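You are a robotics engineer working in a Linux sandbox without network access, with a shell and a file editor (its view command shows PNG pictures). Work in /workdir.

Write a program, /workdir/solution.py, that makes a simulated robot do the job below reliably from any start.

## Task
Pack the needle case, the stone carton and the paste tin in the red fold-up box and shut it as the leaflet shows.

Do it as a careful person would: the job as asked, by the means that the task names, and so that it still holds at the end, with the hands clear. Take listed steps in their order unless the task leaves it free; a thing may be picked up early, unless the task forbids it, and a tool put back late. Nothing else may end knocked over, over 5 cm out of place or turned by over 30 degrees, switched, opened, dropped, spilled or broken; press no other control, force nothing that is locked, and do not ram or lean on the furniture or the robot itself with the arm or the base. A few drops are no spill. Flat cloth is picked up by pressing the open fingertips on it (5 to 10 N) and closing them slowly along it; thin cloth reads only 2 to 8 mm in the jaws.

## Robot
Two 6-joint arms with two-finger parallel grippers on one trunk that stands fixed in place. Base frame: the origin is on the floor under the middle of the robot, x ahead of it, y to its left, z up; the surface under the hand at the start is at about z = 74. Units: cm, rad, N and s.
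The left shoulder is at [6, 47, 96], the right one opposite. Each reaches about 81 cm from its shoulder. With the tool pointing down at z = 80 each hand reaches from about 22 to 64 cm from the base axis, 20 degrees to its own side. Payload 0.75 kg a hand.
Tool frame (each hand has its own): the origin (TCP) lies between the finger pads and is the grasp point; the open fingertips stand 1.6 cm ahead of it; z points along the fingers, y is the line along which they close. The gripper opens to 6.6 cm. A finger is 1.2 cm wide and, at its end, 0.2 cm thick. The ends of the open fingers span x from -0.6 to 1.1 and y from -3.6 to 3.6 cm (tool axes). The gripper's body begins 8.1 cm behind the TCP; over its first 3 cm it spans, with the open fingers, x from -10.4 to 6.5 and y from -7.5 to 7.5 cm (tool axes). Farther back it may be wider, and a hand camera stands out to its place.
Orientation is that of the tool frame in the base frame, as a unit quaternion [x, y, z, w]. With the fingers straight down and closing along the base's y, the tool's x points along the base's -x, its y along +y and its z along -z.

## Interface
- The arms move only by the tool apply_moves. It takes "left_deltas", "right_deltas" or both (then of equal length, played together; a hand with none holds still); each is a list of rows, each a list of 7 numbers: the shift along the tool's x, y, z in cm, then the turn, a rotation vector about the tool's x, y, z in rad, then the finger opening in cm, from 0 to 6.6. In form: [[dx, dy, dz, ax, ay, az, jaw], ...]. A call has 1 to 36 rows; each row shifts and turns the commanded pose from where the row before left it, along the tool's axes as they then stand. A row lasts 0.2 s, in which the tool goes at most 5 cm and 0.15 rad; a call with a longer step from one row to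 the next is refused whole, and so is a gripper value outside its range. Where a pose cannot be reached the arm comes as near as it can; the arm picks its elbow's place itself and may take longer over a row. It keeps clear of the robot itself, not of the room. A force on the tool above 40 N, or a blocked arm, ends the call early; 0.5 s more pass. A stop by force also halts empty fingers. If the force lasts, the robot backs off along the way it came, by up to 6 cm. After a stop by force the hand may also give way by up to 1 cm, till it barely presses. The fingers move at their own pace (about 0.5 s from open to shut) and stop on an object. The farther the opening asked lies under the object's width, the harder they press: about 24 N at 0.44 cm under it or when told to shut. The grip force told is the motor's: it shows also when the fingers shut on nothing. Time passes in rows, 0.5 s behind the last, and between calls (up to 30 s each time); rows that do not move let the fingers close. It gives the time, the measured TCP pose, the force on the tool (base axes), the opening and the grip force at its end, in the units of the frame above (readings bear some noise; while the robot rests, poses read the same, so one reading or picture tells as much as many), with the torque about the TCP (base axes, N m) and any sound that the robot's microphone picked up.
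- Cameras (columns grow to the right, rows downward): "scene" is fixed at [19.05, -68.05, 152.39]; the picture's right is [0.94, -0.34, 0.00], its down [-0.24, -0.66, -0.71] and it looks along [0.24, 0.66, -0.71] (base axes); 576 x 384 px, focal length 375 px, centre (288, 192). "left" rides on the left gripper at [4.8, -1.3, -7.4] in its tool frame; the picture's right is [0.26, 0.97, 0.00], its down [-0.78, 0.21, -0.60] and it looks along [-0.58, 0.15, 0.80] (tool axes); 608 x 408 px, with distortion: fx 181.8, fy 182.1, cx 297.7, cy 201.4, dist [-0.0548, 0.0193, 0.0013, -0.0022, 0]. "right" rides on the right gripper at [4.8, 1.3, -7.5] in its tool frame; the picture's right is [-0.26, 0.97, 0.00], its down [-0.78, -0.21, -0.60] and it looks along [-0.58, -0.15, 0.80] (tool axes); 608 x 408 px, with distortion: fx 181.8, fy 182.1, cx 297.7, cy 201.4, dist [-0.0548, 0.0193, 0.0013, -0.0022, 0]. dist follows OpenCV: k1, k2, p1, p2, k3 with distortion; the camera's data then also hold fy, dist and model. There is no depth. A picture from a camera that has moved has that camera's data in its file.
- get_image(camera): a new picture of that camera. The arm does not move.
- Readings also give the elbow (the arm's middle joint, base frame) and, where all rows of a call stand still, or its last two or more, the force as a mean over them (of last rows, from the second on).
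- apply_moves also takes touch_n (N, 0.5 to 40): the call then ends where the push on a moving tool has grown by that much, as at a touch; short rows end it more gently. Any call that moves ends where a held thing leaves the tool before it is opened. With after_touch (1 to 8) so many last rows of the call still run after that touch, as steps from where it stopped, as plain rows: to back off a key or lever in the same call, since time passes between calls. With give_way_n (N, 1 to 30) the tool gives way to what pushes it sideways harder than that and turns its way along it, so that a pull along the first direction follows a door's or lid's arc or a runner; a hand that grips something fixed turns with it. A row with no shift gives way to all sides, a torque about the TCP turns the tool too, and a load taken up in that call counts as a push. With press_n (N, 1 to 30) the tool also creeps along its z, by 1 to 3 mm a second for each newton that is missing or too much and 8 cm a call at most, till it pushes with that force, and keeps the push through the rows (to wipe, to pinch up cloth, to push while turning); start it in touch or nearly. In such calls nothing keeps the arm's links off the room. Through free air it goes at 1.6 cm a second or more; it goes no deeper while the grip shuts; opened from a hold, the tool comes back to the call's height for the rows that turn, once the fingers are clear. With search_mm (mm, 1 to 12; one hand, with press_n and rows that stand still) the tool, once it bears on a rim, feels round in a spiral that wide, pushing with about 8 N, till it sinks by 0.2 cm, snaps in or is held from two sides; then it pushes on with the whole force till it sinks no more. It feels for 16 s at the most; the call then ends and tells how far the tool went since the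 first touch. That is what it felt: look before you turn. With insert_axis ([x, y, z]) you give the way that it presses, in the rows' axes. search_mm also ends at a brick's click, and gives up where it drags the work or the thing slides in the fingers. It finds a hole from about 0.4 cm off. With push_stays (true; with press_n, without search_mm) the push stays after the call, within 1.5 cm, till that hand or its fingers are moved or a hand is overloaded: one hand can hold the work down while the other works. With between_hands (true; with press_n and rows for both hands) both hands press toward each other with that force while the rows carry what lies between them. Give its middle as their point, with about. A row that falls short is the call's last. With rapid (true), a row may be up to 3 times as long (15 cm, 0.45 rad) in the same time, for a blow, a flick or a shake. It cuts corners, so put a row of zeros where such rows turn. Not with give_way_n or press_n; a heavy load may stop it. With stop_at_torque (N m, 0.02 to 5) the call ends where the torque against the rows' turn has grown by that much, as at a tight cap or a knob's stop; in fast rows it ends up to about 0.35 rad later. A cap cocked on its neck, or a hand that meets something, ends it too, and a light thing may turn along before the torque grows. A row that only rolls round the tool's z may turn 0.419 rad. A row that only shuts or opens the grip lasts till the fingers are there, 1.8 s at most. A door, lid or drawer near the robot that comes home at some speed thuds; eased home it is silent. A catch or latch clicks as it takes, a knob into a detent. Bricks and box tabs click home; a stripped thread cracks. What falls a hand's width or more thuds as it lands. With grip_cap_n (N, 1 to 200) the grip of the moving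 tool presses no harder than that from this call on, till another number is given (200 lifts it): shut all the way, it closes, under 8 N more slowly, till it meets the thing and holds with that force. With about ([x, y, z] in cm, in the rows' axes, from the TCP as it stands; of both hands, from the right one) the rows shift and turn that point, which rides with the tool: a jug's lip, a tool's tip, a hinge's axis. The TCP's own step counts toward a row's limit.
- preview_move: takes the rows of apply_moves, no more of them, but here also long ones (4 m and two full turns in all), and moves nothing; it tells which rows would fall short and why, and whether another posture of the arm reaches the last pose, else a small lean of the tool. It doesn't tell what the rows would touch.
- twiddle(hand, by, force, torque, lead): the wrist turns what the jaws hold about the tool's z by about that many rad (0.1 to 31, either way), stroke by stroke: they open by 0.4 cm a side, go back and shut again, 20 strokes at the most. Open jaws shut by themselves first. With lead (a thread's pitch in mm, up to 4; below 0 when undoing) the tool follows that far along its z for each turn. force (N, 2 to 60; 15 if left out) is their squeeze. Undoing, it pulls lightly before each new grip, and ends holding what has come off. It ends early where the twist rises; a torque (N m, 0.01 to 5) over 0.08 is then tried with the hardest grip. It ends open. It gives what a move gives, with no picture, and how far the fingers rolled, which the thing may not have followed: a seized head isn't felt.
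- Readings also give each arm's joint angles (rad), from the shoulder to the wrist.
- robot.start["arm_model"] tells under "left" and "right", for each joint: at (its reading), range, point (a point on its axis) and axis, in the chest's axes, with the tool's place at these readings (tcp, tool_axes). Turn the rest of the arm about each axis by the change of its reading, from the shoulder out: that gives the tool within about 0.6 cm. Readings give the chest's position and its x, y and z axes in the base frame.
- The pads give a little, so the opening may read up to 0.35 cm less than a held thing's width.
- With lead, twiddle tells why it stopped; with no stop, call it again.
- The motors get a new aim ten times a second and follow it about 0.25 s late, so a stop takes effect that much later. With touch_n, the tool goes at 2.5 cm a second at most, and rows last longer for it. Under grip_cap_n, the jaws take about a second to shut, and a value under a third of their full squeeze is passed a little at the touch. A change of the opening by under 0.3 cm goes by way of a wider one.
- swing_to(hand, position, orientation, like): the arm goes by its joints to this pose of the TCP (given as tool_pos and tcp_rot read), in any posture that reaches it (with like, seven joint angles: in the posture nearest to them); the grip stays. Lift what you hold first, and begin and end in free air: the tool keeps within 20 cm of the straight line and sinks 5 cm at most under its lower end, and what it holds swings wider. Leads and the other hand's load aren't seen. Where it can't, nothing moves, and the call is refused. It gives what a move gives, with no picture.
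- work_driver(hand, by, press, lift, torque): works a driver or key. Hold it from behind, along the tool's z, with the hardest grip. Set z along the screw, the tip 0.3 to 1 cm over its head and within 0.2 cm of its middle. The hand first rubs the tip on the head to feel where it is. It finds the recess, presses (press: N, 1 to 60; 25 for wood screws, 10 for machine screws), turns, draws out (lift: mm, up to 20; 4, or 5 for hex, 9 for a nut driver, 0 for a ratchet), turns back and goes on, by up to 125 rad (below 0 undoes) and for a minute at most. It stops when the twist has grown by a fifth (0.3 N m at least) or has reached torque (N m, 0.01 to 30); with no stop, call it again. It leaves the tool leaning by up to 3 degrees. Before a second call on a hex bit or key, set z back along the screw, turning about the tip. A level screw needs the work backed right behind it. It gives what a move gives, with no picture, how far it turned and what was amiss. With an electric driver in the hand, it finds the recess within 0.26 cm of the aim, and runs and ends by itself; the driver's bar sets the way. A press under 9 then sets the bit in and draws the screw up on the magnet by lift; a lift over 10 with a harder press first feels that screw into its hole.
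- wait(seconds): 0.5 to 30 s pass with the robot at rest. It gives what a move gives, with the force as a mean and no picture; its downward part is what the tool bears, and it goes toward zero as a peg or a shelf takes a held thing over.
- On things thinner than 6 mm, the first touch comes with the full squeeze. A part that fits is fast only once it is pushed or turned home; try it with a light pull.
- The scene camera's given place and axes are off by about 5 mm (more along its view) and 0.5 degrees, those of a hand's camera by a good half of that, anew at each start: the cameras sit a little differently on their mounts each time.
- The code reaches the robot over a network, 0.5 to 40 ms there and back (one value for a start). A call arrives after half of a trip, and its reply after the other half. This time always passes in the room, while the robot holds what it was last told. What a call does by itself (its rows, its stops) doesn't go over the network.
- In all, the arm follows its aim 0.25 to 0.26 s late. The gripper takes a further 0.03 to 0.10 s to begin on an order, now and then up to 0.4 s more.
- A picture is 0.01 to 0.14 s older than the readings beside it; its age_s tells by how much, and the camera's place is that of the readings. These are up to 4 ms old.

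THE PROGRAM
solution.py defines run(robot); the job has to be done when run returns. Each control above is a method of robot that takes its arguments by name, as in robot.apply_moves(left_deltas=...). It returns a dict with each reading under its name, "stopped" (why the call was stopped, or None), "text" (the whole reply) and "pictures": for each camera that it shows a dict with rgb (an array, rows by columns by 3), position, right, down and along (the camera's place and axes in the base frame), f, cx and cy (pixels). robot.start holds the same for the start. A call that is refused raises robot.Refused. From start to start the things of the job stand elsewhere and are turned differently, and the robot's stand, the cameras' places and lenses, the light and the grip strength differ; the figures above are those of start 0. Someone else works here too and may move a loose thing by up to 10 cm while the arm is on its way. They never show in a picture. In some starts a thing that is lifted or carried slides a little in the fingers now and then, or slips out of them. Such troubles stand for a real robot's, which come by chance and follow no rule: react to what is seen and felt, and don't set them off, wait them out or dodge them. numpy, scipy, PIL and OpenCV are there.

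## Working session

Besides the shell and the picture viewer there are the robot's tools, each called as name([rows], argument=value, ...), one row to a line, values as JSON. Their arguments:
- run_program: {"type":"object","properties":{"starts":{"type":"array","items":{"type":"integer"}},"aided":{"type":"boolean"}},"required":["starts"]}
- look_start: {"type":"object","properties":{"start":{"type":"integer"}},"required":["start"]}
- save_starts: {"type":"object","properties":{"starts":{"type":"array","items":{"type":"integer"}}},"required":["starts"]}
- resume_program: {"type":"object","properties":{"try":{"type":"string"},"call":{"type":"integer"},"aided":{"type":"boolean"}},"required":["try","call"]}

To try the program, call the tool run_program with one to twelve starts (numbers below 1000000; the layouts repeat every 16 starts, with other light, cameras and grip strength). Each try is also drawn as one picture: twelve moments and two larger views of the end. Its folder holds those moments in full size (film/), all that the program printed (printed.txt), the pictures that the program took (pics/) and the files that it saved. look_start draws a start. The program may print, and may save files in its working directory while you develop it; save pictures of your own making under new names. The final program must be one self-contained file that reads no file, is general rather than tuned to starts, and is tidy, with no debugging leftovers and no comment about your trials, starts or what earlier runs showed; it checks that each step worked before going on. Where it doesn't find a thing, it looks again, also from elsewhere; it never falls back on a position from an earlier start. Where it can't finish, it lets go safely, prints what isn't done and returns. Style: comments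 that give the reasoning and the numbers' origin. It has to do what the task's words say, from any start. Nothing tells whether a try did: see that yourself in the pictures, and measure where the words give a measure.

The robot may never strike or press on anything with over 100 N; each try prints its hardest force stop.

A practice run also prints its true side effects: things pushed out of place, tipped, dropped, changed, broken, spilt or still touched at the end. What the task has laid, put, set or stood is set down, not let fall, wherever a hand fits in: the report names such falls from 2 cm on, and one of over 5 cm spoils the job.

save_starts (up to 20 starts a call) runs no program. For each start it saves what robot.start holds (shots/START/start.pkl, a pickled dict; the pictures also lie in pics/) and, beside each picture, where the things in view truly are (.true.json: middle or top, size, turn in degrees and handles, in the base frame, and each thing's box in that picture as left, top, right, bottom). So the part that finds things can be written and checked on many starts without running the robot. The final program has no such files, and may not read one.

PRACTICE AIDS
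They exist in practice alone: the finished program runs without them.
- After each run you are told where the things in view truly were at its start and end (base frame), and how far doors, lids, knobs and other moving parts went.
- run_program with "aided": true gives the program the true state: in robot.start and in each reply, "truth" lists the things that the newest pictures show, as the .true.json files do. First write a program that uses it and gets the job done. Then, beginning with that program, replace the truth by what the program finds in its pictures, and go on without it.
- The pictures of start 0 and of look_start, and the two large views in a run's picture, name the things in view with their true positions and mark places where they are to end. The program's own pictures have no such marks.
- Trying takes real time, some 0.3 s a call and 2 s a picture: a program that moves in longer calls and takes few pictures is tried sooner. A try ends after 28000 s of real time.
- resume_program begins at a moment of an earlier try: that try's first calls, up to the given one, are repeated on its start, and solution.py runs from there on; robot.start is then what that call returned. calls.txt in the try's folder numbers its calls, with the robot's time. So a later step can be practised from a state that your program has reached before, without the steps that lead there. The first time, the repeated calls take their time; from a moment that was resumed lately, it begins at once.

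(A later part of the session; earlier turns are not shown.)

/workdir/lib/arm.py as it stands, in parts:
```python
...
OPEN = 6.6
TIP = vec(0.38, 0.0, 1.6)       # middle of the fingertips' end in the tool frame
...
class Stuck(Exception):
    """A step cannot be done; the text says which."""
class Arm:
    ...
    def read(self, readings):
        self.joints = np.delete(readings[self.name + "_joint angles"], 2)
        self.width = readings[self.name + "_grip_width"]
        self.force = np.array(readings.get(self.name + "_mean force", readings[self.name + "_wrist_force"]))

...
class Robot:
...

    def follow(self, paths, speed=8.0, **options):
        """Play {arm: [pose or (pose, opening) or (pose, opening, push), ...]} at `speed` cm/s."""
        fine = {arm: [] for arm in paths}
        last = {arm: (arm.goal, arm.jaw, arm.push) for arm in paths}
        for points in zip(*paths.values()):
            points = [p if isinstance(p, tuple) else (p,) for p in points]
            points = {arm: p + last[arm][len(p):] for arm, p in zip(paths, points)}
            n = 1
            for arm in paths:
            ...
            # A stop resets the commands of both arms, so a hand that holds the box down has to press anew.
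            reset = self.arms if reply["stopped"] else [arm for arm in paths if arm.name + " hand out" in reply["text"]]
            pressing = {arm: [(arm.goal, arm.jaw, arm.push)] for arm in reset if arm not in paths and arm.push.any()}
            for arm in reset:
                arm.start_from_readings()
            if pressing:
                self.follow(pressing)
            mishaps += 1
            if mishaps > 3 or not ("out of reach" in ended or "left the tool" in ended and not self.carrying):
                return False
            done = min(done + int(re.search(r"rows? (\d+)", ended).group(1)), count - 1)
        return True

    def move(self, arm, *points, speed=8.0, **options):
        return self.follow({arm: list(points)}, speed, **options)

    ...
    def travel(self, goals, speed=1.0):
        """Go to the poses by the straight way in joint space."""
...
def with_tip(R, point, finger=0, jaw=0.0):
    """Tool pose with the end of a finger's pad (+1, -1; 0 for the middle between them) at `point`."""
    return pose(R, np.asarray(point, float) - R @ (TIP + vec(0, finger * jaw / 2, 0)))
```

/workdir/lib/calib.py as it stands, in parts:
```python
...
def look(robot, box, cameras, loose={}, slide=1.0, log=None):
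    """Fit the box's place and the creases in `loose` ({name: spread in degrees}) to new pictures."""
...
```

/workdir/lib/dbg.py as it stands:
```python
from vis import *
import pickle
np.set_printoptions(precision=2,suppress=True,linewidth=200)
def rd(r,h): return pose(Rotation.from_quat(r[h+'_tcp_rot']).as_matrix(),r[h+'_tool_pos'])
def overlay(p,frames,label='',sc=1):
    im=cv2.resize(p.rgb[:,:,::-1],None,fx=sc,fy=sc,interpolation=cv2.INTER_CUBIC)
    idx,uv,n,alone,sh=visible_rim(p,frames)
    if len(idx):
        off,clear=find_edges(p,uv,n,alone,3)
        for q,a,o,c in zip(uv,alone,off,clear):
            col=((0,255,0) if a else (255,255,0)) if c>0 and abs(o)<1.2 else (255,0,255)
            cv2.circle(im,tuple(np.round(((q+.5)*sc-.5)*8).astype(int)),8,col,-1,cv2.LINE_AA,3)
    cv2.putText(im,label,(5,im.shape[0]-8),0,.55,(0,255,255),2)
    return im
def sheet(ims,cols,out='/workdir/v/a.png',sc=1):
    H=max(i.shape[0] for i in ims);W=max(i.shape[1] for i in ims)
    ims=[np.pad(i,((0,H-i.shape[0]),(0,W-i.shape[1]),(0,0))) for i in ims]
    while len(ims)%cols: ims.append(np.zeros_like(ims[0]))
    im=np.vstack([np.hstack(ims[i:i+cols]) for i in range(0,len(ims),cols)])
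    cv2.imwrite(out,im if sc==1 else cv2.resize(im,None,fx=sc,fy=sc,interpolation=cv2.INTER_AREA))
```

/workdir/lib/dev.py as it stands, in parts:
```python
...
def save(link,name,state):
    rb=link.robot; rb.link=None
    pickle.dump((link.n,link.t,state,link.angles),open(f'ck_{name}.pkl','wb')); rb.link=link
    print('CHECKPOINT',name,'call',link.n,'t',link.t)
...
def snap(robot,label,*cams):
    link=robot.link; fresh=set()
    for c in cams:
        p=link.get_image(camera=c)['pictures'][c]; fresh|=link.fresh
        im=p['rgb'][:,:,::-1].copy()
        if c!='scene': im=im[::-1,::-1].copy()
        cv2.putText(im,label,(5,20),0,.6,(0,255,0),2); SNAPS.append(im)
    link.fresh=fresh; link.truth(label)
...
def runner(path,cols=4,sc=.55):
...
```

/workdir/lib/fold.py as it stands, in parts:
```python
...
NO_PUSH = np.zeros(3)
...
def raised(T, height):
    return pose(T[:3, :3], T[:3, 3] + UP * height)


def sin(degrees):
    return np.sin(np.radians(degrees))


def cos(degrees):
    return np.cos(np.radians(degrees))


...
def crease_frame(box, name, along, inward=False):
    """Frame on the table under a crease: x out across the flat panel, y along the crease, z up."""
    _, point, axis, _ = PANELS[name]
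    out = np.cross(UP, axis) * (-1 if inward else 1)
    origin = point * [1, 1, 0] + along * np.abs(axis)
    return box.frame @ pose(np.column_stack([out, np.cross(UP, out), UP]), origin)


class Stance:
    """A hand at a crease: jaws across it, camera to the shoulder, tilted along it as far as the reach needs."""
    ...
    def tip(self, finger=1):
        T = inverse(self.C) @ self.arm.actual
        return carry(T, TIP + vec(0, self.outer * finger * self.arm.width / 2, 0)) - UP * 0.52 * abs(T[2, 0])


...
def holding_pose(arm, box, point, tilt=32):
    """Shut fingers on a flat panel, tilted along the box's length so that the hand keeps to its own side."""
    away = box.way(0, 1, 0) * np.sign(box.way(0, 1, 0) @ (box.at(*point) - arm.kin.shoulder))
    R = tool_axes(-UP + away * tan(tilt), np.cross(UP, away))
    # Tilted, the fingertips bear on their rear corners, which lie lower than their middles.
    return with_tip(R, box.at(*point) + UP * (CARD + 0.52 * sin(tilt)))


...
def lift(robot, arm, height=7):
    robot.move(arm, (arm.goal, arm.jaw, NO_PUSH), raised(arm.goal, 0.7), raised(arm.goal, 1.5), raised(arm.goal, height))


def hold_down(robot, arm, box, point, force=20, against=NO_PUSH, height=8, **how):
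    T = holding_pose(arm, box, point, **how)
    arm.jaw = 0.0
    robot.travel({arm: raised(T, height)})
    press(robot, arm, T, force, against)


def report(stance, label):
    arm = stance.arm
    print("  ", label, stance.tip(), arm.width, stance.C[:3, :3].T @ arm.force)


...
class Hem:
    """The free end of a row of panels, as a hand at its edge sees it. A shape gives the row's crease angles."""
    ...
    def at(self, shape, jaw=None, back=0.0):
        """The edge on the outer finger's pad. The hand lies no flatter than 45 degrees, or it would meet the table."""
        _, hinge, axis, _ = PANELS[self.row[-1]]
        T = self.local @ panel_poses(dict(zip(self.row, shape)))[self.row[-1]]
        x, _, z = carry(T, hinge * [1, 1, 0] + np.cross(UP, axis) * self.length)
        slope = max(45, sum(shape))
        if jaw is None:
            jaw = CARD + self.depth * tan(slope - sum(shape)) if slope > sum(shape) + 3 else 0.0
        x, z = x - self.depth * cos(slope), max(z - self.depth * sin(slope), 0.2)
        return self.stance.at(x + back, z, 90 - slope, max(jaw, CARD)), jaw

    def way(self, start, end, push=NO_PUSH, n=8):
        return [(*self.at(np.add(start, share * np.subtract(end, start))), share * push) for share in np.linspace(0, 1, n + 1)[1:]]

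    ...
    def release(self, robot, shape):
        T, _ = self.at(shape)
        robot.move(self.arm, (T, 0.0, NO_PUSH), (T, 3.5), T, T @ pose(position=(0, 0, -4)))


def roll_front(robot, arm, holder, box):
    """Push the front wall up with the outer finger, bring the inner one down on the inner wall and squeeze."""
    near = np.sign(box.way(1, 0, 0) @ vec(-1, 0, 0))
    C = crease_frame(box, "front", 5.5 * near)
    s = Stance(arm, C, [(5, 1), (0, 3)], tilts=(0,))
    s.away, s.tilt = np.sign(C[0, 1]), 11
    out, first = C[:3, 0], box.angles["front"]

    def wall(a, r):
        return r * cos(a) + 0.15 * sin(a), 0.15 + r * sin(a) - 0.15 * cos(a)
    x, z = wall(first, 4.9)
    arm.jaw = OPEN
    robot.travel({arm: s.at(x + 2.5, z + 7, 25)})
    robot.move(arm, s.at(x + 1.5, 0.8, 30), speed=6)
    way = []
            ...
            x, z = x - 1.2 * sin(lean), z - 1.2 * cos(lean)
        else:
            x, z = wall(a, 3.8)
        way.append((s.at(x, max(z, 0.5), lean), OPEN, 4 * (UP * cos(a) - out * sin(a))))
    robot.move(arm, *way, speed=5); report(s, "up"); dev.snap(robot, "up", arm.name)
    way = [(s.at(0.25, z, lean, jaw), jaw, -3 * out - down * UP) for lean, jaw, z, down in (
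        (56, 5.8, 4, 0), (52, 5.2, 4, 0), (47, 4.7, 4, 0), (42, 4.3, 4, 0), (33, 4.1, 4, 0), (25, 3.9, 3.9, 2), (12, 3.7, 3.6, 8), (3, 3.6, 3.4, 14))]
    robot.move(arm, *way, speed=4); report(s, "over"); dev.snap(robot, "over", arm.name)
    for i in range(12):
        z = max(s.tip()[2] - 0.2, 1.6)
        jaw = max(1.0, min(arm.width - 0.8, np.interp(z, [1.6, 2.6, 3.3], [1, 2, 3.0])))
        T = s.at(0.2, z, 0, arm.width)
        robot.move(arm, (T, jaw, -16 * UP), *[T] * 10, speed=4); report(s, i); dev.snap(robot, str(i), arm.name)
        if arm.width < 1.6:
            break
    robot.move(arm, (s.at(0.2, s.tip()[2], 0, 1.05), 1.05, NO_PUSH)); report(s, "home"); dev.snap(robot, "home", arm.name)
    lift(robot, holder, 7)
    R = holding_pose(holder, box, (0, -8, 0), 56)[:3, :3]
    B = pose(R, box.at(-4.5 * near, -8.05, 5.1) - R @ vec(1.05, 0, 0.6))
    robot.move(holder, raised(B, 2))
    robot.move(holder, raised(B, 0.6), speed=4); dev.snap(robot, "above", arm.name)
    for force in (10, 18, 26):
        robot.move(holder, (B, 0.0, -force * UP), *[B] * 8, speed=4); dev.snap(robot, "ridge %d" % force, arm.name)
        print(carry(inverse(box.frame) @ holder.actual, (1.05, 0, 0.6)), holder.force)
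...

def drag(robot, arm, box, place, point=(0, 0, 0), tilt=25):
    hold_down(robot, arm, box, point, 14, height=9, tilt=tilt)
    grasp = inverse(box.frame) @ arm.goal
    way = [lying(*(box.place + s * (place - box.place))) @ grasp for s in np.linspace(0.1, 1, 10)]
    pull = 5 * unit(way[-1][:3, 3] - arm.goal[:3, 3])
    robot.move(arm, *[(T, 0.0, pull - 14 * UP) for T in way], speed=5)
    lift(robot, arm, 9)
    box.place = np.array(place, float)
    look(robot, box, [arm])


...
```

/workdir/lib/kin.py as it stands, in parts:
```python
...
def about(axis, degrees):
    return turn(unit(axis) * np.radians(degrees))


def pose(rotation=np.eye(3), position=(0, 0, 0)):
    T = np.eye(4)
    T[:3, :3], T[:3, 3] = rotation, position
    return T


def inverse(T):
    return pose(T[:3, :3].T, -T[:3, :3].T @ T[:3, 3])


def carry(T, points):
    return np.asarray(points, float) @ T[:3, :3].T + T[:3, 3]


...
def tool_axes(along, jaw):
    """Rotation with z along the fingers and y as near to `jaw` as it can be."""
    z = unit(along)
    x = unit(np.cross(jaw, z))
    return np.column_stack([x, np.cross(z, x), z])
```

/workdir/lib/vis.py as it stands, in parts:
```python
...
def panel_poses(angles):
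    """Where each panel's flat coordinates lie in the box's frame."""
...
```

resume_program(try="043_start9", call=314, aided=true)

```text
start 9: the program ran to its end; ended at 665 s after 14 calls; force stops 0; side effects: none; picture: runs/045_start9/film.png
truly, at the start (base frame, cm): needle case middle [55.4, 38.8, 74.9], turned 116.0 degrees; red fold-up box inside top [44.0, 9.5, 74.3], turned -180.0 degrees; stone carton middle [51.8, -41.3, 75.0], turned 166.0 degrees; paste tin middle [37.2, 41.7, 75.0], turned -68.0 degrees; red fold-up box middle [44.0, 9.6, 74.1], turned -180.0 degrees; red fold-up box inner wall middle [44.0, 26.1, 74.1], turned to 0.0 degrees (shut 90.0, open 0.0); red fold-up box wall top middle [44.0, 23.5, 74.1], turned to -0.0 degrees (shut 90.0, open 0.0); red fold-up box right back ear middle [32.5, -1.4, 74.1], turned to 0.0 degrees (shut 90.0, open 0.0); red fold-up box right lid wing middle [33.5, -12.3, 74.1], turned to 0.0 degrees (shut 90.0, open 0.0); red fold-up box front wall middle [44.0, 20.7, 74.1], turned to -0.0 degrees (shut 90.0, open 0.0); red fold-up box right front ear middle [32.4, 20.9, 74.1], turned to -0.0 degrees (shut 90.0, open 0.0); red fold-up box left front ear middle [55.5, 20.9, 74.1], turned to -0.0 degrees (shut 90.0, open 0.0); red fold-up box right side middle [32.4, 9.6, 74.1], turned to 0.0 degrees (shut 90.0, open 0.0); red fold-up box lid middle [44.0, -12.0, 74.1], turned to 0.0 degrees (shut 90.0, open 0.0); red fold-up box back wall middle [44.0, -1.4, 74.1], turned to -0.0 degrees (shut 90.0, open 0.0); red fold-up box lid flap middle [44.1, -22.1, 74.1], turned to 0.0 degrees (shut 90.0, open 0.0)
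truly, at the end (base frame, cm): needle case middle [55.4, 38.8, 74.9], turned 116.0 degrees; red fold-up box inside top [37.5, 2.2, 74.3], turned -176.0 degrees; stone carton middle [51.8, -41.3, 75.0], turned 166.0 degrees; paste tin middle [37.2, 41.7, 75.0], turned -68.0 degrees; red fold-up box middle [37.5, 2.3, 74.2], turned -176.0 degrees; red fold-up box right front ear middle [30.6, 10.2, 76.6], turned to 89.6 degrees (shut 90.0, open 0.0); red fold-up box front wall middle [36.9, 11.0, 76.6], turned to 89.4 degrees (shut 90.0, open 0.0); red fold-up box inner wall middle [36.9, 10.3, 76.7], turned to 94.7 degrees (shut 90.0, open 0.0); red fold-up box wall top middle [36.9, 10.7, 79.0], turned to 84.4 degrees (shut 90.0, open 0.0); red fold-up box left front ear middle [43.1, 11.1, 76.6], turned to 89.6 degrees (shut 90.0, open 0.0); red fold-up box right side middle [28.3, 1.7, 76.6], turned to 89.0 degrees (shut 90.0, open 0.0); red fold-up box left side middle [46.7, 3.0, 76.6], turned to 89.0 degrees (shut 90.0, open 0.0); red fold-up box right back ear middle [31.6, -6.5, 76.6], turned to 89.1 degrees (shut 90.0, open 0.0); red fold-up box left back ear middle [44.6, -5.5, 76.6], turned to 90.6 degrees (shut 90.0, open 0.0); red fold-up box back wall middle [38.3, -8.7, 74.2], turned to -0.2 degrees (shut 90.0, open 0.0); red fold-up box right lid wing middle [30.7, -20.2, 76.0], turned to 97.4 degrees (shut 90.0, open 0.0)
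truly, parts that move: red fold-up box inner wall turns from 90 (shut) to 0 (open) degrees: 0 at the start, 0 to 120.2 on the way, 94.7 at the end; red fold-up box wall top turns from 90 (shut) to 0 (open) degrees: -0 at the start, -0 to 86.1 on the way, 84.4 at the end; red fold-up box right back ear turns from 90 (shut) to 0 (open) degrees: 0 at the start, 0 to 89.1 on the way, 89.1 at the end; red fold-up box right lid wing turns from 90 (shut) to 0 (open) degrees: 0 at the start, 0 to 97.4 on the way, 97.4 at the end; red fold-up box front wall turns from 90 (shut) to 0 (open) degrees: -0 at the start, -0 to 90.5 on the way, 89.4 at the end; red fold-up box right front ear turns from 90 (shut) to 0 (open) degrees: -0 at the start, -0 to 90 on the way, 89.6 at the end; red fold-up box left front ear turns from 90 (shut) to 0 (open) degrees: -0 at the start, -0 to 90 on the way, 89.6 at the end; red fold-up box right side turns from 90 (shut) to 0 (open) degrees: 0 at the start, 0 to 89 on the way, 89 at the end
  TRUE above #316 t=653 [37.3, 2.3, 74.2] -177.0 tilt 0 {'back ear+': 89.1, 'back ear-': 90.6, 'front': 90.5, 'front ear+': 90.0, 'front ear-': 90.0, 'inner': 120.0, 'side+': 87.9, 'side-': 87.9, 'top': 57.3, 'wing+': '(97.4)', 'wing-': 101.6}
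above {'front': 90.5, 'top': 57.3, 'inner': 120.0, 'side+': 87.9, 'side-': 87.9, 'front ear+': 90.0, 'front ear-': 90.0} 1.06 [-6.9  -7.79  5.53] [ -9.2 -12.5   7.5] [ 5.55 -7.99  0.91] [ 0.1  1.9 -1.1]
  TRUE 6 #318 t=655 [37.4, 2.3, 74.5] -176.0 tilt 2 {'back': -1.7, 'inner': 118.9, 'top': 58.9}
6 {'front': 90.4, 'top': 58.9, 'inner': 118.9, 'side+': 87.9, 'side-': 87.9, 'front ear+': 89.9, 'front ear-': 89.9} 1.02 [-6.97 -7.94  5.44] [-3.82 -5.11 17.43] [ 5.55 -7.99  0.91] [-0.12  1.75 -1.36]
   [319 t=656.9] ['heard: click, click']
  TRUE 14 #320 t=657 [37.4, 2.3, 74.2] -176.0 tilt 0 {'back': -0.4, 'front': 89.5, 'inner': 97.1, 'side+': 88.9, 'side-': 88.9, 'top': 83.3}
14 {'front': 89.5, 'top': 83.3, 'inner': 97.1, 'side+': 88.9, 'side-': 88.9, 'front ear+': 89.6, 'front ear-': 89.6} 0.96 [-6.88 -7.77  5.23] [ 4.44  3.37 22.04] [ 5.55 -7.99  0.91] [-0.48  1.19 -0.24]
  TRUE 22 #322 t=659 [37.4, 2.3, 74.2] -176.0 tilt 0 {'inner': 94.7, 'top': 85.8}
22 {'front': 89.7, 'top': 85.8, 'inner': 94.7, 'side+': 89.0, 'side-': 89.0, 'front ear+': 89.7, 'front ear-': 89.7} 0.96 [-6.92 -7.52  5.1 ] [ 5.66  4.55 23.26] [ 5.55 -7.99  0.91] [-0.79  1.1  -0.06]
  TRUE 0.6 #324 t=661 [37.4, 2.3, 74.2] -176.0 tilt 0 {}
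0.6 {'front': 89.7, 'top': 86.0, 'inner': 94.5, 'side+': 89.0, 'side-': 89.0, 'front ear+': 89.6, 'front ear-': 89.6} 0.86 [-6.83 -7.53  5.02] [ 4.36  3.9  22.7 ] [ 5.57 -8.03  0.91] [-0.13  0.78  0.71]
  TRUE off #326 t=663 [37.5, 2.3, 74.3] -176.0 tilt 1 {'back': -1.0}
off {'front': 89.5, 'top': 86.1, 'inner': 94.4, 'side+': 89.0, 'side-': 89.0, 'front ear+': 89.6, 'front ear-': 89.6} 0.86 [-6.87 -7.79  8.92] [ 5.1  5.6 -3.4] [ 5.54 -8.04  0.91] [0.1 0.6 0.9]
  TRUE open #328 t=665 [37.5, 2.3, 74.2] -176.0 tilt 0 {'back': -0.2, 'top': 84.4}
open {'front': 89.4, 'top': 84.4, 'inner': 94.7, 'side+': 89.0, 'side-': 89.0, 'front ear+': 89.6, 'front ear-': 89.6} 2.97 [-6.96 -7.84  9.28] [10.5  11.58 -2.39] [ 5.54 -8.04  0.91] [ 0.35 -0.42  0.38]
```

```bash
cd /workdir && python3 - <<'E'
s=open('lib/fold.py').read()
s=s.replace('''    C = crease_frame(box, "front", 5.5 * near)
    s = Stance(arm, C, [(5, 1), (0, 3)], tilts=(0,))
    s.away, s.tilt = np.sign(C[0, 1]), 11
''','''    C = crease_frame(box, "front", -5 * near)
    s = Stance(arm, C, [(5, 1), (0, 3)], tilts=(0,))
''')
a=s.index('''    robot.move(arm, (s.at(0.2, s.tip()[2], 0, 1.05)'''); b=s.index('def drag')
s=s[:a]+'''    T = s.at(0.2, max(s.tip()[2], 1.2), 0, 1.05)
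    robot.move(arm, (T, 1.05, NO_PUSH)); report(s, "home"); dev.snap(robot, "home", arm.name)
    lift(robot, holder, 7)
    R = about(vec(0, 1, 0), -18) @ holding_pose(holder, box, (0, -8, 0), 25)[:3, :3]
    robot.heard = ""
    for inward in (0.6, 0.25, 1.0):
        middle = carry(inverse(box.frame) @ arm.actual, TIP)[1]
        B = pose(R, box.at(6 * near, middle + inward, 4.9) - R @ vec(0.89, 0, 1.6))
        robot.move(holder, raised(B, 2.5))
        robot.move(holder, raised(B, 0.8), B, (B, 0.0, -18 * UP), *[B] * 8, speed=4); dev.snap(robot, "ridge", arm.name)
        print(middle, carry(inverse(box.frame) @ holder.actual, (0.89, 0, 1.6)), holder.force, robot.heard)
        lift(robot, holder, 2.5)
        if "click" in robot.heard:
            break
    lift(robot, holder, 4)
    robot.move(arm, (T, 3.0), T, T, raised(T, 6))
    box.angles.update(front=90, top=86, inner=94)


def raise_back(robot, arm, box):
    """Take the near wing and swing the lid up about the back wall's crease."""
    near = np.sign(box.way(1, 0, 0) @ vec(-1, 0, 0))
    wing = "wing+" if near > 0 else "wing-"

    def at(back):
        T = box.frame @ panel_poses({**box.angles, "back": back})[wing]
        along = -near * T[:3, 0] * cos(48) - T[:3, 1] * sin(48)
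        return with_tip(tool_axes(along, np.cross(UP, box.way(0, -1, 0))), carry(T, (10.8 * near, 23.5, CARD / 2)))
    T = at(0)
    arm.jaw = 3.0
    robot.travel({arm: raised(T, 6)})
    robot.move(arm, T, (T, 0.0), T, T, speed=6); print("wing", arm.width)
    robot.move(arm, *[at(a) for a in np.linspace(0, 58, 9)], speed=8); dev.snap(robot, "lifted", "scene")
    T = at(34)
    robot.move(arm, at(46), T, (T, 3.0), T, T, T @ pose(position=(0, 0, -6)))
    box.angles["back"] = 33


def fold_flap(robot, arm, box):
    h = Hem(arm, box, ("back", "lid", "flap"), 3.85)
    a = (box.angles["back"], box.angles["lid"], 0)
    T = h.at(a)[0]
    arm.jaw = 5.0
    robot.travel({arm: T @ pose(position=(0, 0, -5))})
    robot.move(arm, T, (T, 0.0), T, T); dev.snap(robot, "taken", arm.name); print(arm.width)
    b, c, d = (88, 0, 0), (30, 8, 102), (48, 4, 58)
    robot.move(arm, *h.way(a, b, 2 * UP), speed=9); dev.snap(robot, "up", "scene")
    robot.move(arm, *h.way(b, c), speed=9); robot.link.wait(seconds=2); dev.snap(robot, "curled", "scene", arm.name)
    robot.move(arm, *h.way(c, d), speed=9)
    h.release(robot, d)
    box.angles.update(zip(h.row, d))


'''+s[b:]
s=s.replace('''        slope = max(45, sum(shape))
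''','''        slope = max(45 if z < 6 else 0, sum(shape))
''')
open('lib/fold.py','w').write(s)
E
cat > solution.py <<'E'
import sys; sys.path.insert(0,'/workdir/lib')
from fold import *
@dev.runner('043_start9/ck_ready.pkl',4,.5)
def run(link,robot,box,L,R):
    lift(robot,R,2)
    hold_down(robot,R,box,(2,3,0),20,against=4*box.way(0,-1,0),height=2,tilt=34)
    roll_front(robot,L,R,box)
    dev.snap(robot,'end','left')
    dev.save(link,'front',(robot,box))
    robot.travel({R:raised(holding_pose(R,box,(5,22,0)),12)})
    hold_down(robot,L,box,(0,-1,0),16,height=9,tilt=25)
    look(robot,box,[R]); print(box.place)
    raise_back(robot,R,box)
    robot.travel({R:raised(holding_pose(R,box,(0,33,0),45),20)})
    look(robot,box,[R],{'back':8,'lid':6}); print(box.angles['back'],box.angles['lid']); dev.snap(robot,'rest','right')
    dev.save(link,'back',(robot,box))
    fold_flap(robot,R,box)
    dev.snap(robot,'done','right','scene')
    dev.save(link,'flap',(robot,box))
E
```

```text
(no output)
```

resume_program(try="043_start9", call=289, aided=true)

```text
start 9: the program ran to its end; ended at 719 s after 65 calls; force stops 0; side effects: sampler is still touched; sampler front is still touched; sampler inner is still touched; sampler back is still touched; sampler lid is still touched; sampler right dust is still touched; picture: runs/046_start9/film.png
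truly, at the start (base frame, cm): needle case middle [55.4, 38.8, 74.9], turned 116.0 degrees; red fold-up box inside top [44.0, 9.5, 74.3], turned -180.0 degrees; stone carton middle [51.8, -41.3, 75.0], turned 166.0 degrees; paste tin middle [37.2, 41.7, 75.0], turned -68.0 degrees; red fold-up box middle [44.0, 9.6, 74.1], turned -180.0 degrees; red fold-up box inner wall middle [44.0, 26.1, 74.1], turned to 0.0 degrees (shut 90.0, open 0.0); red fold-up box wall top middle [44.0, 23.5, 74.1], turned to -0.0 degrees (shut 90.0, open 0.0); red fold-up box right back ear middle [32.5, -1.4, 74.1], turned to 0.0 degrees (shut 90.0, open 0.0); red fold-up box right lid wing middle [33.5, -12.3, 74.1], turned to 0.0 degrees (shut 90.0, open 0.0); red fold-up box front wall middle [44.0, 20.7, 74.1], turned to -0.0 degrees (shut 90.0, open 0.0); red fold-up box right front ear middle [32.4, 20.9, 74.1], turned to -0.0 degrees (shut 90.0, open 0.0); red fold-up box left front ear middle [55.5, 20.9, 74.1], turned to -0.0 degrees (shut 90.0, open 0.0); red fold-up box right side middle [32.4, 9.6, 74.1], turned to 0.0 degrees (shut 90.0, open 0.0); red fold-up box lid middle [44.0, -12.0, 74.1], turned to 0.0 degrees (shut 90.0, open 0.0); red fold-up box back wall middle [44.0, -1.4, 74.1], turned to -0.0 degrees (shut 90.0, open 0.0); red fold-up box lid flap middle [44.1, -22.1, 74.1], turned to 0.0 degrees (shut 90.0, open 0.0)
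truly, at the end (base frame, cm): needle case middle [55.4, 38.8, 74.9], turned 116.0 degrees; red fold-up box inside top [29.4, 2.3, 77.0], turned 124.0 degrees; stone carton middle [51.8, -41.3, 75.0], turned 166.0 degrees; paste tin middle [37.2, 41.7, 75.0], turned -68.0 degrees; red fold-up box middle [29.5, 2.3, 76.8], turned 124.0 degrees; red fold-up box left front ear middle [40.1, 2.2, 78.6], turned to 89.7 degrees (shut 90.0, open 0.0); red fold-up box front wall middle [36.8, 7.5, 77.6], turned to 90.1 degrees (shut 90.0, open 0.0); red fold-up box inner wall middle [36.3, 7.2, 78.0], turned to 115.3 degrees (shut 90.0, open 0.0); red fold-up box wall top middle [36.7, 7.8, 80.2], turned to 64.3 degrees (shut 90.0, open 0.0); red fold-up box left side middle [34.8, -4.7, 80.4], turned to 88.1 degrees (shut 90.0, open 0.0); red fold-up box right side middle [24.5, 10.4, 78.0], turned to 88.1 degrees (shut 90.0, open 0.0); red fold-up box left back ear middle [26.5, -6.9, 81.6], turned to 90.6 degrees (shut 90.0, open 0.0); red fold-up box back wall middle [21.0, -3.5, 76.8], turned to -51.6 degrees (shut 90.0, open 0.0); red fold-up box right back ear middle [19.2, 3.7, 79.9], turned to 90.0 degrees (shut 90.0, open 0.0); leaflet middle [78.5, -9.9, 87.3], turned -93.0 degrees
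truly, parts that move: red fold-up box inner wall turns from 90 (shut) to 0 (open) degrees: 0 at the start, 0 to 124.1 on the way, 115.3 at the end; red fold-up box wall top turns from 90 (shut) to 0 (open) degrees: -0 at the start, -0 to 69.6 on the way, 64.3 at the end; red fold-up box right back ear turns from 90 (shut) to 0 (open) degrees: 0 at the start, 0 to 91.2 on the way, 90 at the end; red fold-up box right lid wing turns from 90 (shut) to 0 (open) degrees: 0 at the start, 0 to 111 on the way, 109.5 at the end; red fold-up box front wall turns from 90 (shut) to 0 (open) degrees: -0 at the start, -0 to 90.8 on the way, 90.1 at the end; red fold-up box right front ear turns from 90 (shut) to 0 (open) degrees: -0 at the start, -0 to 94.3 on the way, 89.8 at the end; red fold-up box left front ear turns from 90 (shut) to 0 (open) degrees: -0 at the start, -0 to 89.7 on the way, 89.7 at the end; red fold-up box right side turns from 90 (shut) to 0 (open) degrees: 0 at the start, 0 to 88.3 on the way, 88.1 at the end
 #301 t=633 [37.6, 2.8, 74.1] -178.0 tilt 0 {'front': 89.3, 'front ear+': 89.5, 'inner': 113.1, 'side-': 84.3, 'top': 27.2}
   [302 t=635.7] ['stopped in row 11 (left hand): the held thing left the tool; the commanded pose is now the measured one']
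STOP stopped in row 11 (left hand): the held thing left the tool; the commanded pose is now the measured one
   1 [0.44 0.8  1.09] 1.91 [-9.98 -6.85  0.9 ]
  TRUE 1 #305 t=638 [37.5, 2.9, 74.1] -178.0 tilt 0 {'front': 90.5, 'inner': 124.1, 'side+': 87.4, 'side-': 87.3, 'top': 43.0}
   [306 t=639.9] ['stopped in row 6 (left hand): the held thing left the tool; the commanded pose is now the measured one']
STOP stopped in row 6 (left hand): the held thing left the tool; the commanded pose is now the measured one
   2 [0.34 0.8  0.34] 1.06 [ 1.18  2.1  13.23]
  TRUE 2 #309 t=644 [37.4, 2.9, 74.1] -178.0 tilt 0 {'inner': 120.1, 'top': 57.6}
   home [0.27 0.54 0.38] 1.16 [-5.34 -1.85 -8.5 ]
  TRUE home #311 t=645 [37.5, 2.9, 74.1] -178.0 tilt 0 {'top': 56.8}
   [314 t=653.1] ['stopped in row 11 (left hand): the held thing left the tool; the commanded pose is now the measured one']
STOP stopped in row 11 (left hand): the held thing left the tool; the commanded pose is now the measured one
  TRUE ridge #316 t=655 [38.3, 2.7, 74.3] -178.0 tilt 1 {'inner': 110.0, 'top': 68.6}
-8.096408959152024 [ 5.97 -7.22  5.01] [ 0.68  3.7  22.7 ] 
  TRUE ridge #320 t=662 [38.3, 2.7, 74.2] -179.0 tilt 0 {'inner': 108.8, 'top': 69.6}
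-8.184976317676998 [ 6.23 -7.74  5.18] [ 0.59 -0.17 28.08] 
  TRUE ridge #324 t=669 [38.2, 2.7, 74.2] -179.0 tilt 0 {'inner': 111.1, 'top': 66.6}
-8.218831000629544 [ 5.94 -5.69  2.67] [ 3.85  2.79 12.77] 
  TRUE end #328 t=674 [38.6, 3.9, 78.6] -177.0 tilt 13 {'front': 88.2, 'inner': 99.3, 'side-': 87.2, 'top': 53.9}
CHECKPOINT front call 328 t 674.3
[ 37.58   2.78 184.17]
wing 0.0
  TRUE lifted #337 t=693 [29.5, 2.2, 77.1] 123.0 tilt 14 {'back': -50.3, 'back ear+': 90.0, 'flap': -0.6, 'front': 90.3, 'inner': 116.9, 'lid': -9.0, 'side+': 88.2, 'top': 62.7, 'wing+': 111.0, 'wing-': 43.9}
35.47572733774049 1.1348908957306714
  TRUE rest #341 t=698 [29.4, 2.2, 77.0] 123.0 tilt 13 {'back': -51.3, 'wing+': 110.0}
CHECKPOINT back call 341 t 698.3
  TRUE taken #344 t=705 [29.4, 2.3, 77.0] 124.0 tilt 13 {}
0.0
  TRUE up #346 t=709 [29.5, 2.3, 76.9] 124.0 tilt 13 {}
  TRUE curled #350 t=715 [29.5, 2.3, 76.9] 124.0 tilt 13 {}
  TRUE done #354 t=719 [29.5, 2.3, 76.8] 124.0 tilt 13 {}
CHECKPOINT flap call 354 t 719.1
```

View /workdir/v/a.png

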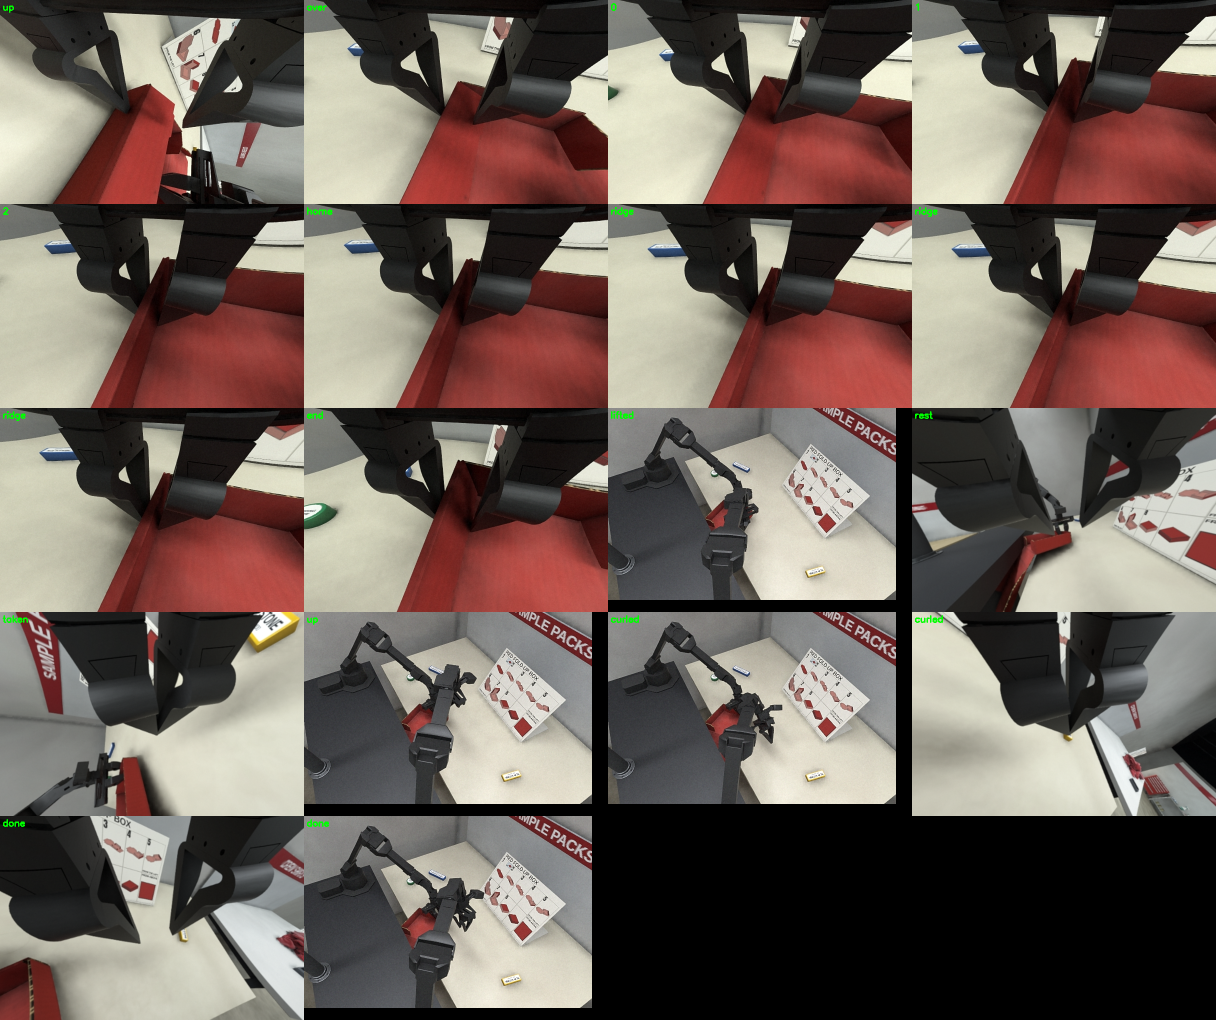

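```bash
cd /workdir && head -12 runs/046_start9/printed.txt | cut -c1-250; ls runs/046_start9/pics | head -30
```

```text
   up [0.35 0.04 3.9 ] 6.6 [ 1.24 -0.89  1.8 ]
  TRUE up #297 t=626 [37.5, 2.9, 74.1] -178.0 tilt 0 {'back ear+': 88.8, 'back ear-': 90.8, 'front': 88.3, 'front ear+': 89.4, 'front ear-': '(89.2)', 'inner': 54.5, 'side+': 86.6, 'side-': 79.5, 'top': 11.9, 'wing+': 97.4, 'wing-': 101.6}
   over [0.24 0.02 4.15] 3.63 [ 9.88  5.35 23.3 ]
  TRUE over #299 t=630 [37.6, 2.8, 74.1] -178.0 tilt 0 {'front': 90.8, 'front ear+': 94.3, 'inner': 94.7, 'side-': 81.0, 'top': 17.7}
   0 [0.33 0.12 3.15] 2.67 [-1.31 -1.14 15.97]
  TRUE 0 #301 t=633 [37.6, 2.8, 74.1] -178.0 tilt 0 {'front': 89.3, 'front ear+': 89.5, 'inner': 113.1, 'side-': 84.3, 'top': 27.2}
   [302 t=635.7] ['stopped in row 11 (left hand): the held thing left the tool; the commanded pose is now the measured one']
STOP stopped in row 11 (left hand): the held thing left the tool; the commanded pose is now the measured one
   1 [0.44 0.8  1.09] 1.91 [-9.98 -6.85  0.9 ]
  TRUE 1 #305 t=638 [37.5, 2.9, 74.1] -178.0 tilt 0 {'front': 90.5, 'inner': 124.1, 'side+': 87.4, 'side-': 87.3, 'top': 43.0}
   [306 t=639.9] ['stopped in row 6 (left hand): the held thing left the tool; the commanded pose is now the measured one']
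STOP stopped in row 6 (left hand): the held thing left the tool; the commanded pose is now the measured one
349_right.json
349_right.png
358_left.json
358_left.png
360_left.json
360_left.png
362_left.json
362_left.png
366_left.json
366_left.png
370_left.json
370_left.png
372_left.json
372_left.png
377_left.json
377_left.png
382_left.json
382_left.png
386_left.json
386_left.png
390_left.json
390_left.png
395_right.json
395_right.png
399_scene.json
399_scene.png
402_right.json
402_right.png
403_right.json
403_right.png
```

```bash
cd /workdir && python3 - <<'E'
s=open('lib/fold.py').read()
a=s.index('''    for i in range(12):
        z = max(s.tip()[2] - 0.2, 1.6)'''); b=s.index('def raise_back')
s=s[:a]+'''    for i in range(20):
        z = s.tip()[2]
        jaw = max(1.0, min(arm.width - 0.8, np.interp(z, [1.8, 2.6, 3.3], [1, 2, 3.0])))
        T = s.at(0.2, max(z - 0.2, 1.6), 0, arm.width)
        robot.move(arm, (T, jaw, -np.interp(z, [1.6, 2.3], [2, 16]) * UP), *[T] * 5, speed=4, go_on=False); report(s, i); dev.snap(robot, str(i), arm.name)
        if arm.width < 1.5:
            break
    T = s.at(0.2, s.tip()[2], 0, 1.05)
    robot.move(arm, (T, 1.1, -2 * UP)); report(s, "home"); dev.snap(robot, "home", arm.name)
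    lift(robot, holder, 7)
    R = about(vec(0, 1, 0), -15) @ holding_pose(holder, box, (0, -8, 0), 25)[:3, :3]
    robot.heard = ""
    for inward in (0.35, 0.05, 0.65):
        middle = carry(inverse(box.frame) @ arm.actual, TIP)[1]
        B = pose(R, box.at(6 * near, middle + inward, 4.9) - R @ vec(0.89, 0, 1.6))
        robot.move(holder, raised(B, 2.5))
        robot.move(holder, raised(B, 0.8), B, (B, 0.0, -16 * UP), B, B, speed=4); dev.snap(robot, "ridge", arm.name)
        print(middle, carry(inverse(box.frame) @ holder.actual, (0.89, 0, 1.6)), holder.force, robot.heard)
        for jaw in (0.75, 0.0, 1.3, 0.95):
            if "click" not in robot.heard:
                robot.move(arm, (T, jaw), *[T] * 5); dev.snap(robot, "jaw %g" % jaw, arm.name); print(arm.width, dev.angles(robot, "front", "top", "inner"))
        lift(robot, holder, 2.5)
        if "click" in robot.heard:
            break
    lift(robot, holder, 4)
    robot.move(arm, (T, 3.0 if "click" in robot.heard else OPEN, NO_PUSH), T, T, raised(T, 6))
    if "click" not in robot.heard:
        raise Stuck("the inner wall's tabs did not click")
    box.angles.update(front=90, top=86, inner=94)


'''+s[b:]
open('lib/fold.py','w').write(s)
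s=open('lib/arm.py').read()
s=s.replace("def follow(self, paths, speed=8.0, **options):","def follow(self, paths, speed=8.0, go_on=True, **options):")
s=s.replace("if mishaps > 3 or not (","if mishaps > 3 or not go_on or not (")
open('lib/arm.py','w').write(s)
open('lib/dev.py','a').write('''def angles(robot,*names): return [robot.link.angles.get(n) for n in names]
''')
E
```

```text
(no output)
```

resume_program(try="043_start9", call=289, aided=true)

```text
start 9: the program ran to its end; ended at 707 s after 61 calls; force stops 0; side effects: sampler is still touched; picture: runs/047_start9/film.png
truly, at the start (base frame, cm): needle case middle [55.4, 38.8, 74.9], turned 116.0 degrees; red fold-up box inside top [44.0, 9.5, 74.3], turned -180.0 degrees; stone carton middle [51.8, -41.3, 75.0], turned 166.0 degrees; paste tin middle [37.2, 41.7, 75.0], turned -68.0 degrees; red fold-up box middle [44.0, 9.6, 74.1], turned -180.0 degrees; red fold-up box inner wall middle [44.0, 26.1, 74.1], turned to 0.0 degrees (shut 90.0, open 0.0); red fold-up box wall top middle [44.0, 23.5, 74.1], turned to -0.0 degrees (shut 90.0, open 0.0); red fold-up box right back ear middle [32.5, -1.4, 74.1], turned to 0.0 degrees (shut 90.0, open 0.0); red fold-up box right lid wing middle [33.5, -12.3, 74.1], turned to 0.0 degrees (shut 90.0, open 0.0); red fold-up box front wall middle [44.0, 20.7, 74.1], turned to -0.0 degrees (shut 90.0, open 0.0); red fold-up box right front ear middle [32.4, 20.9, 74.1], turned to -0.0 degrees (shut 90.0, open 0.0); red fold-up box left front ear middle [55.5, 20.9, 74.1], turned to -0.0 degrees (shut 90.0, open 0.0); red fold-up box right side middle [32.4, 9.6, 74.1], turned to 0.0 degrees (shut 90.0, open 0.0); red fold-up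 box lid middle [44.0, -12.0, 74.1], turned to 0.0 degrees (shut 90.0, open 0.0); red fold-up box back wall middle [44.0, -1.4, 74.1], turned to -0.0 degrees (shut 90.0, open 0.0); red fold-up box lid flap middle [44.1, -22.1, 74.1], turned to 0.0 degrees (shut 90.0, open 0.0)
truly, at the end (base frame, cm): needle case middle [55.4, 38.8, 74.9], turned 116.0 degrees; red fold-up box inside top [37.5, 2.5, 74.3], turned -178.0 degrees; stone carton middle [51.8, -41.3, 75.0], turned 166.0 degrees; paste tin middle [37.2, 41.7, 75.0], turned -68.0 degrees; red fold-up box middle [37.5, 2.7, 74.1], turned -178.0 degrees; red fold-up box inner wall middle [37.2, 10.7, 76.7], turned to 97.0 degrees (shut 90.0, open 0.0); red fold-up box front wall middle [37.2, 11.4, 76.6], turned to 89.5 degrees (shut 90.0, open 0.0); red fold-up box wall top middle [37.2, 11.0, 79.0], turned to 82.1 degrees (shut 90.0, open 0.0); red fold-up box right side middle [28.3, 2.4, 76.6], turned to 88.9 degrees (shut 90.0, open 0.0); red fold-up box left side middle [46.7, 3.0, 76.6], turned to 88.9 degrees (shut 90.0, open 0.0); red fold-up box right back ear middle [31.3, -5.9, 76.6], turned to 88.7 degrees (shut 90.0, open 0.0); red fold-up box left back ear middle [44.3, -5.4, 76.6], turned to 90.7 degrees (shut 90.0, open 0.0); red fold-up box back wall middle [37.9, -8.3, 74.6], turned to 11.0 degrees (shut 90.0, open 0.0); red fold-up box left lid wing middle [46.6, -18.5, 78.2], turned to 101.5 degrees (shut 90.0, open 0.0); red fold-up box right lid wing middle [29.7, -19.1, 78.2], turned to 93.7 degrees (shut 90.0, open 0.0); red fold-up box lid middle [38.2, -18.7, 76.3], turned to -2.0 degrees (shut 90.0, open 0.0)
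truly, parts that move: red fold-up box inner wall turns from 90 (shut) to 0 (open) degrees: 0 at the start, 0 to 123.8 on the way, 97 at the end; red fold-up box wall top turns from 90 (shut) to 0 (open) degrees: -0 at the start, -0 to 82.4 on the way, 82.1 at the end; red fold-up box right back ear turns from 90 (shut) to 0 (open) degrees: 0 at the start, 0 to 89.2 on the way, 88.7 at the end; red fold-up box right lid wing turns from 90 (shut) to 0 (open) degrees: 0 at the start, 0 to 97.4 on the way, 93.7 at the end; red fold-up box front wall turns from 90 (shut) to 0 (open) degrees: -0 at the start, -0 to 90.8 on the way, 89.5 at the end; red fold-up box right front ear turns from 90 (shut) to 0 (open) degrees: -0 at the start, -0 to 95.4 on the way, 89.6 at the end; red fold-up box left front ear turns from 90 (shut) to 0 (open) degrees: -0 at the start, -0 to 91.8 on the way, 89.6 at the end; red fold-up box right side turns from 90 (shut) to 0 (open) degrees: 0 at the start, 0 to 88.9 on the way, 88.9 at the end
-': 90.9, 'front': 88.1, 'front ear+': 89.4, 'front ear-': 89.2, 'inner': 54.4, 'side+': 86.5, 'side-': 79.4, 'top': 11.9, 'wing+': '(97.6)', 'wing-': '(101.6)'}
   over [0.24 0.03 4.1 ] 3.6 [10.16  5.03 22.6 ]
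  TRUE over #299 t=630 [37.6, 2.8, 74.1] -178.0 tilt 0 {'front': 90.8, 'front ear+': 95.4, 'front ear-': 91.8, 'inner': 94.8, 'side-': 81.0, 'top': 17.6}
   0 [0.26 0.12 3.65] 3.14 [ 1.    1.59 18.02]
  TRUE 0 #301 t=632 [37.6, 2.8, 74.1] -178.0 tilt 0 {'front': 89.2, 'front ear+': 89.5, 'front ear-': 89.4, 'inner': 107.3, 'side-': 82.8, 'top': 20.7}
   1 [0.3  0.   3.16] 2.51 [-1.03  0.17 21.56]
  TRUE 1 #303 t=633 [37.6, 2.8, 74.1] -178.0 tilt 0 {'inner': 114.5, 'side-': 84.7, 'top': 27.3}
   [304 t=635.9] ['stopped in row 6 (left hand): the held thing left the tool; the commanded pose is now the measured one']
STOP stopped in row 6 (left hand): the held thing left the tool; the commanded pose is now the measured one
   2 [0.47 0.66 1.22] 1.82 [-2.74 -1.92 -0.5 ]
  TRUE 2 #306 t=638 [37.4, 3.1, 74.1] -177.0 tilt 0 {'inner': 123.5, 'side+': 87.4, 'side-': 87.3, 'top': 42.2}
   3 [0.44 0.47 0.8 ] 1.16 [2.38 4.85 8.36]
  TRUE 3 #308 t=640 [37.4, 3.0, 74.1] -178.0 tilt 0 {'top': 52.1}
   home [0.46 0.22 0.36] 1.19 [-2.78  1.89  5.8 ]
  TRUE home #310 t=642 [37.4, 3.0, 74.1] -178.0 tilt 0 {'inner': 120.8, 'top': 55.9}
  TRUE ridge #314 t=649 [37.4, 3.0, 74.2] -178.0 tilt 0 {'inner': 107.8, 'top': 69.9}
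-8.498665282500255 [ 6.13 -7.98  5.13] [ 3.79  5.93 26.15] 
  TRUE jaw 0.75 #316 t=651 [37.4, 3.0, 74.2] -178.0 tilt 0 {'inner': 108.8}
1.02 [89.8, 69.6, 108.8]
  TRUE jaw 0 #318 t=653 [37.4, 3.0, 74.2] -178.0 tilt 0 {'inner': 106.7, 'top': 73.6}
0.82 [90.1, 73.6, 106.7]
   [319 t=656.4] ['heard: click, click']
  TRUE jaw 1.3 #320 t=656 [37.4, 3.0, 74.2] -178.0 tilt 0 {'inner': 97.1, 'top': 82.4}
1.32 [90.2, 82.4, 97.1]
  TRUE end #324 t=662 [37.4, 2.8, 74.2] -179.0 tilt 0 {}
CHECKPOINT front call 324 t 661.9
[ 37.68   3.   181.81]
wing 0.2
  TRUE lifted #333 t=680 [37.6, 2.7, 74.1] -178.0 tilt 0 {'back': 52.7, 'lid': 6.4, 'wing+': 94.2}
35.512400963278914 1.1404134046609238
  TRUE rest #337 t=686 [37.5, 2.7, 74.1] -178.0 tilt 0 {'back': 11.0, 'lid': -2.0}
CHECKPOINT back call 337 t 685.7
  TRUE taken #340 t=692 [37.5, 2.7, 74.1] -178.0 tilt 0 {}
0.0
  TRUE up #342 t=696 [37.5, 2.7, 74.1] -178.0 tilt 0 {}
  TRUE curled #346 t=702 [37.5, 2.7, 74.1] -178.0 tilt 0 {}
  TRUE done #350 t=707 [37.5, 2.7, 74.1] -178.0 tilt 0 {}
CHECKPOINT flap call 350 t 706.7
```

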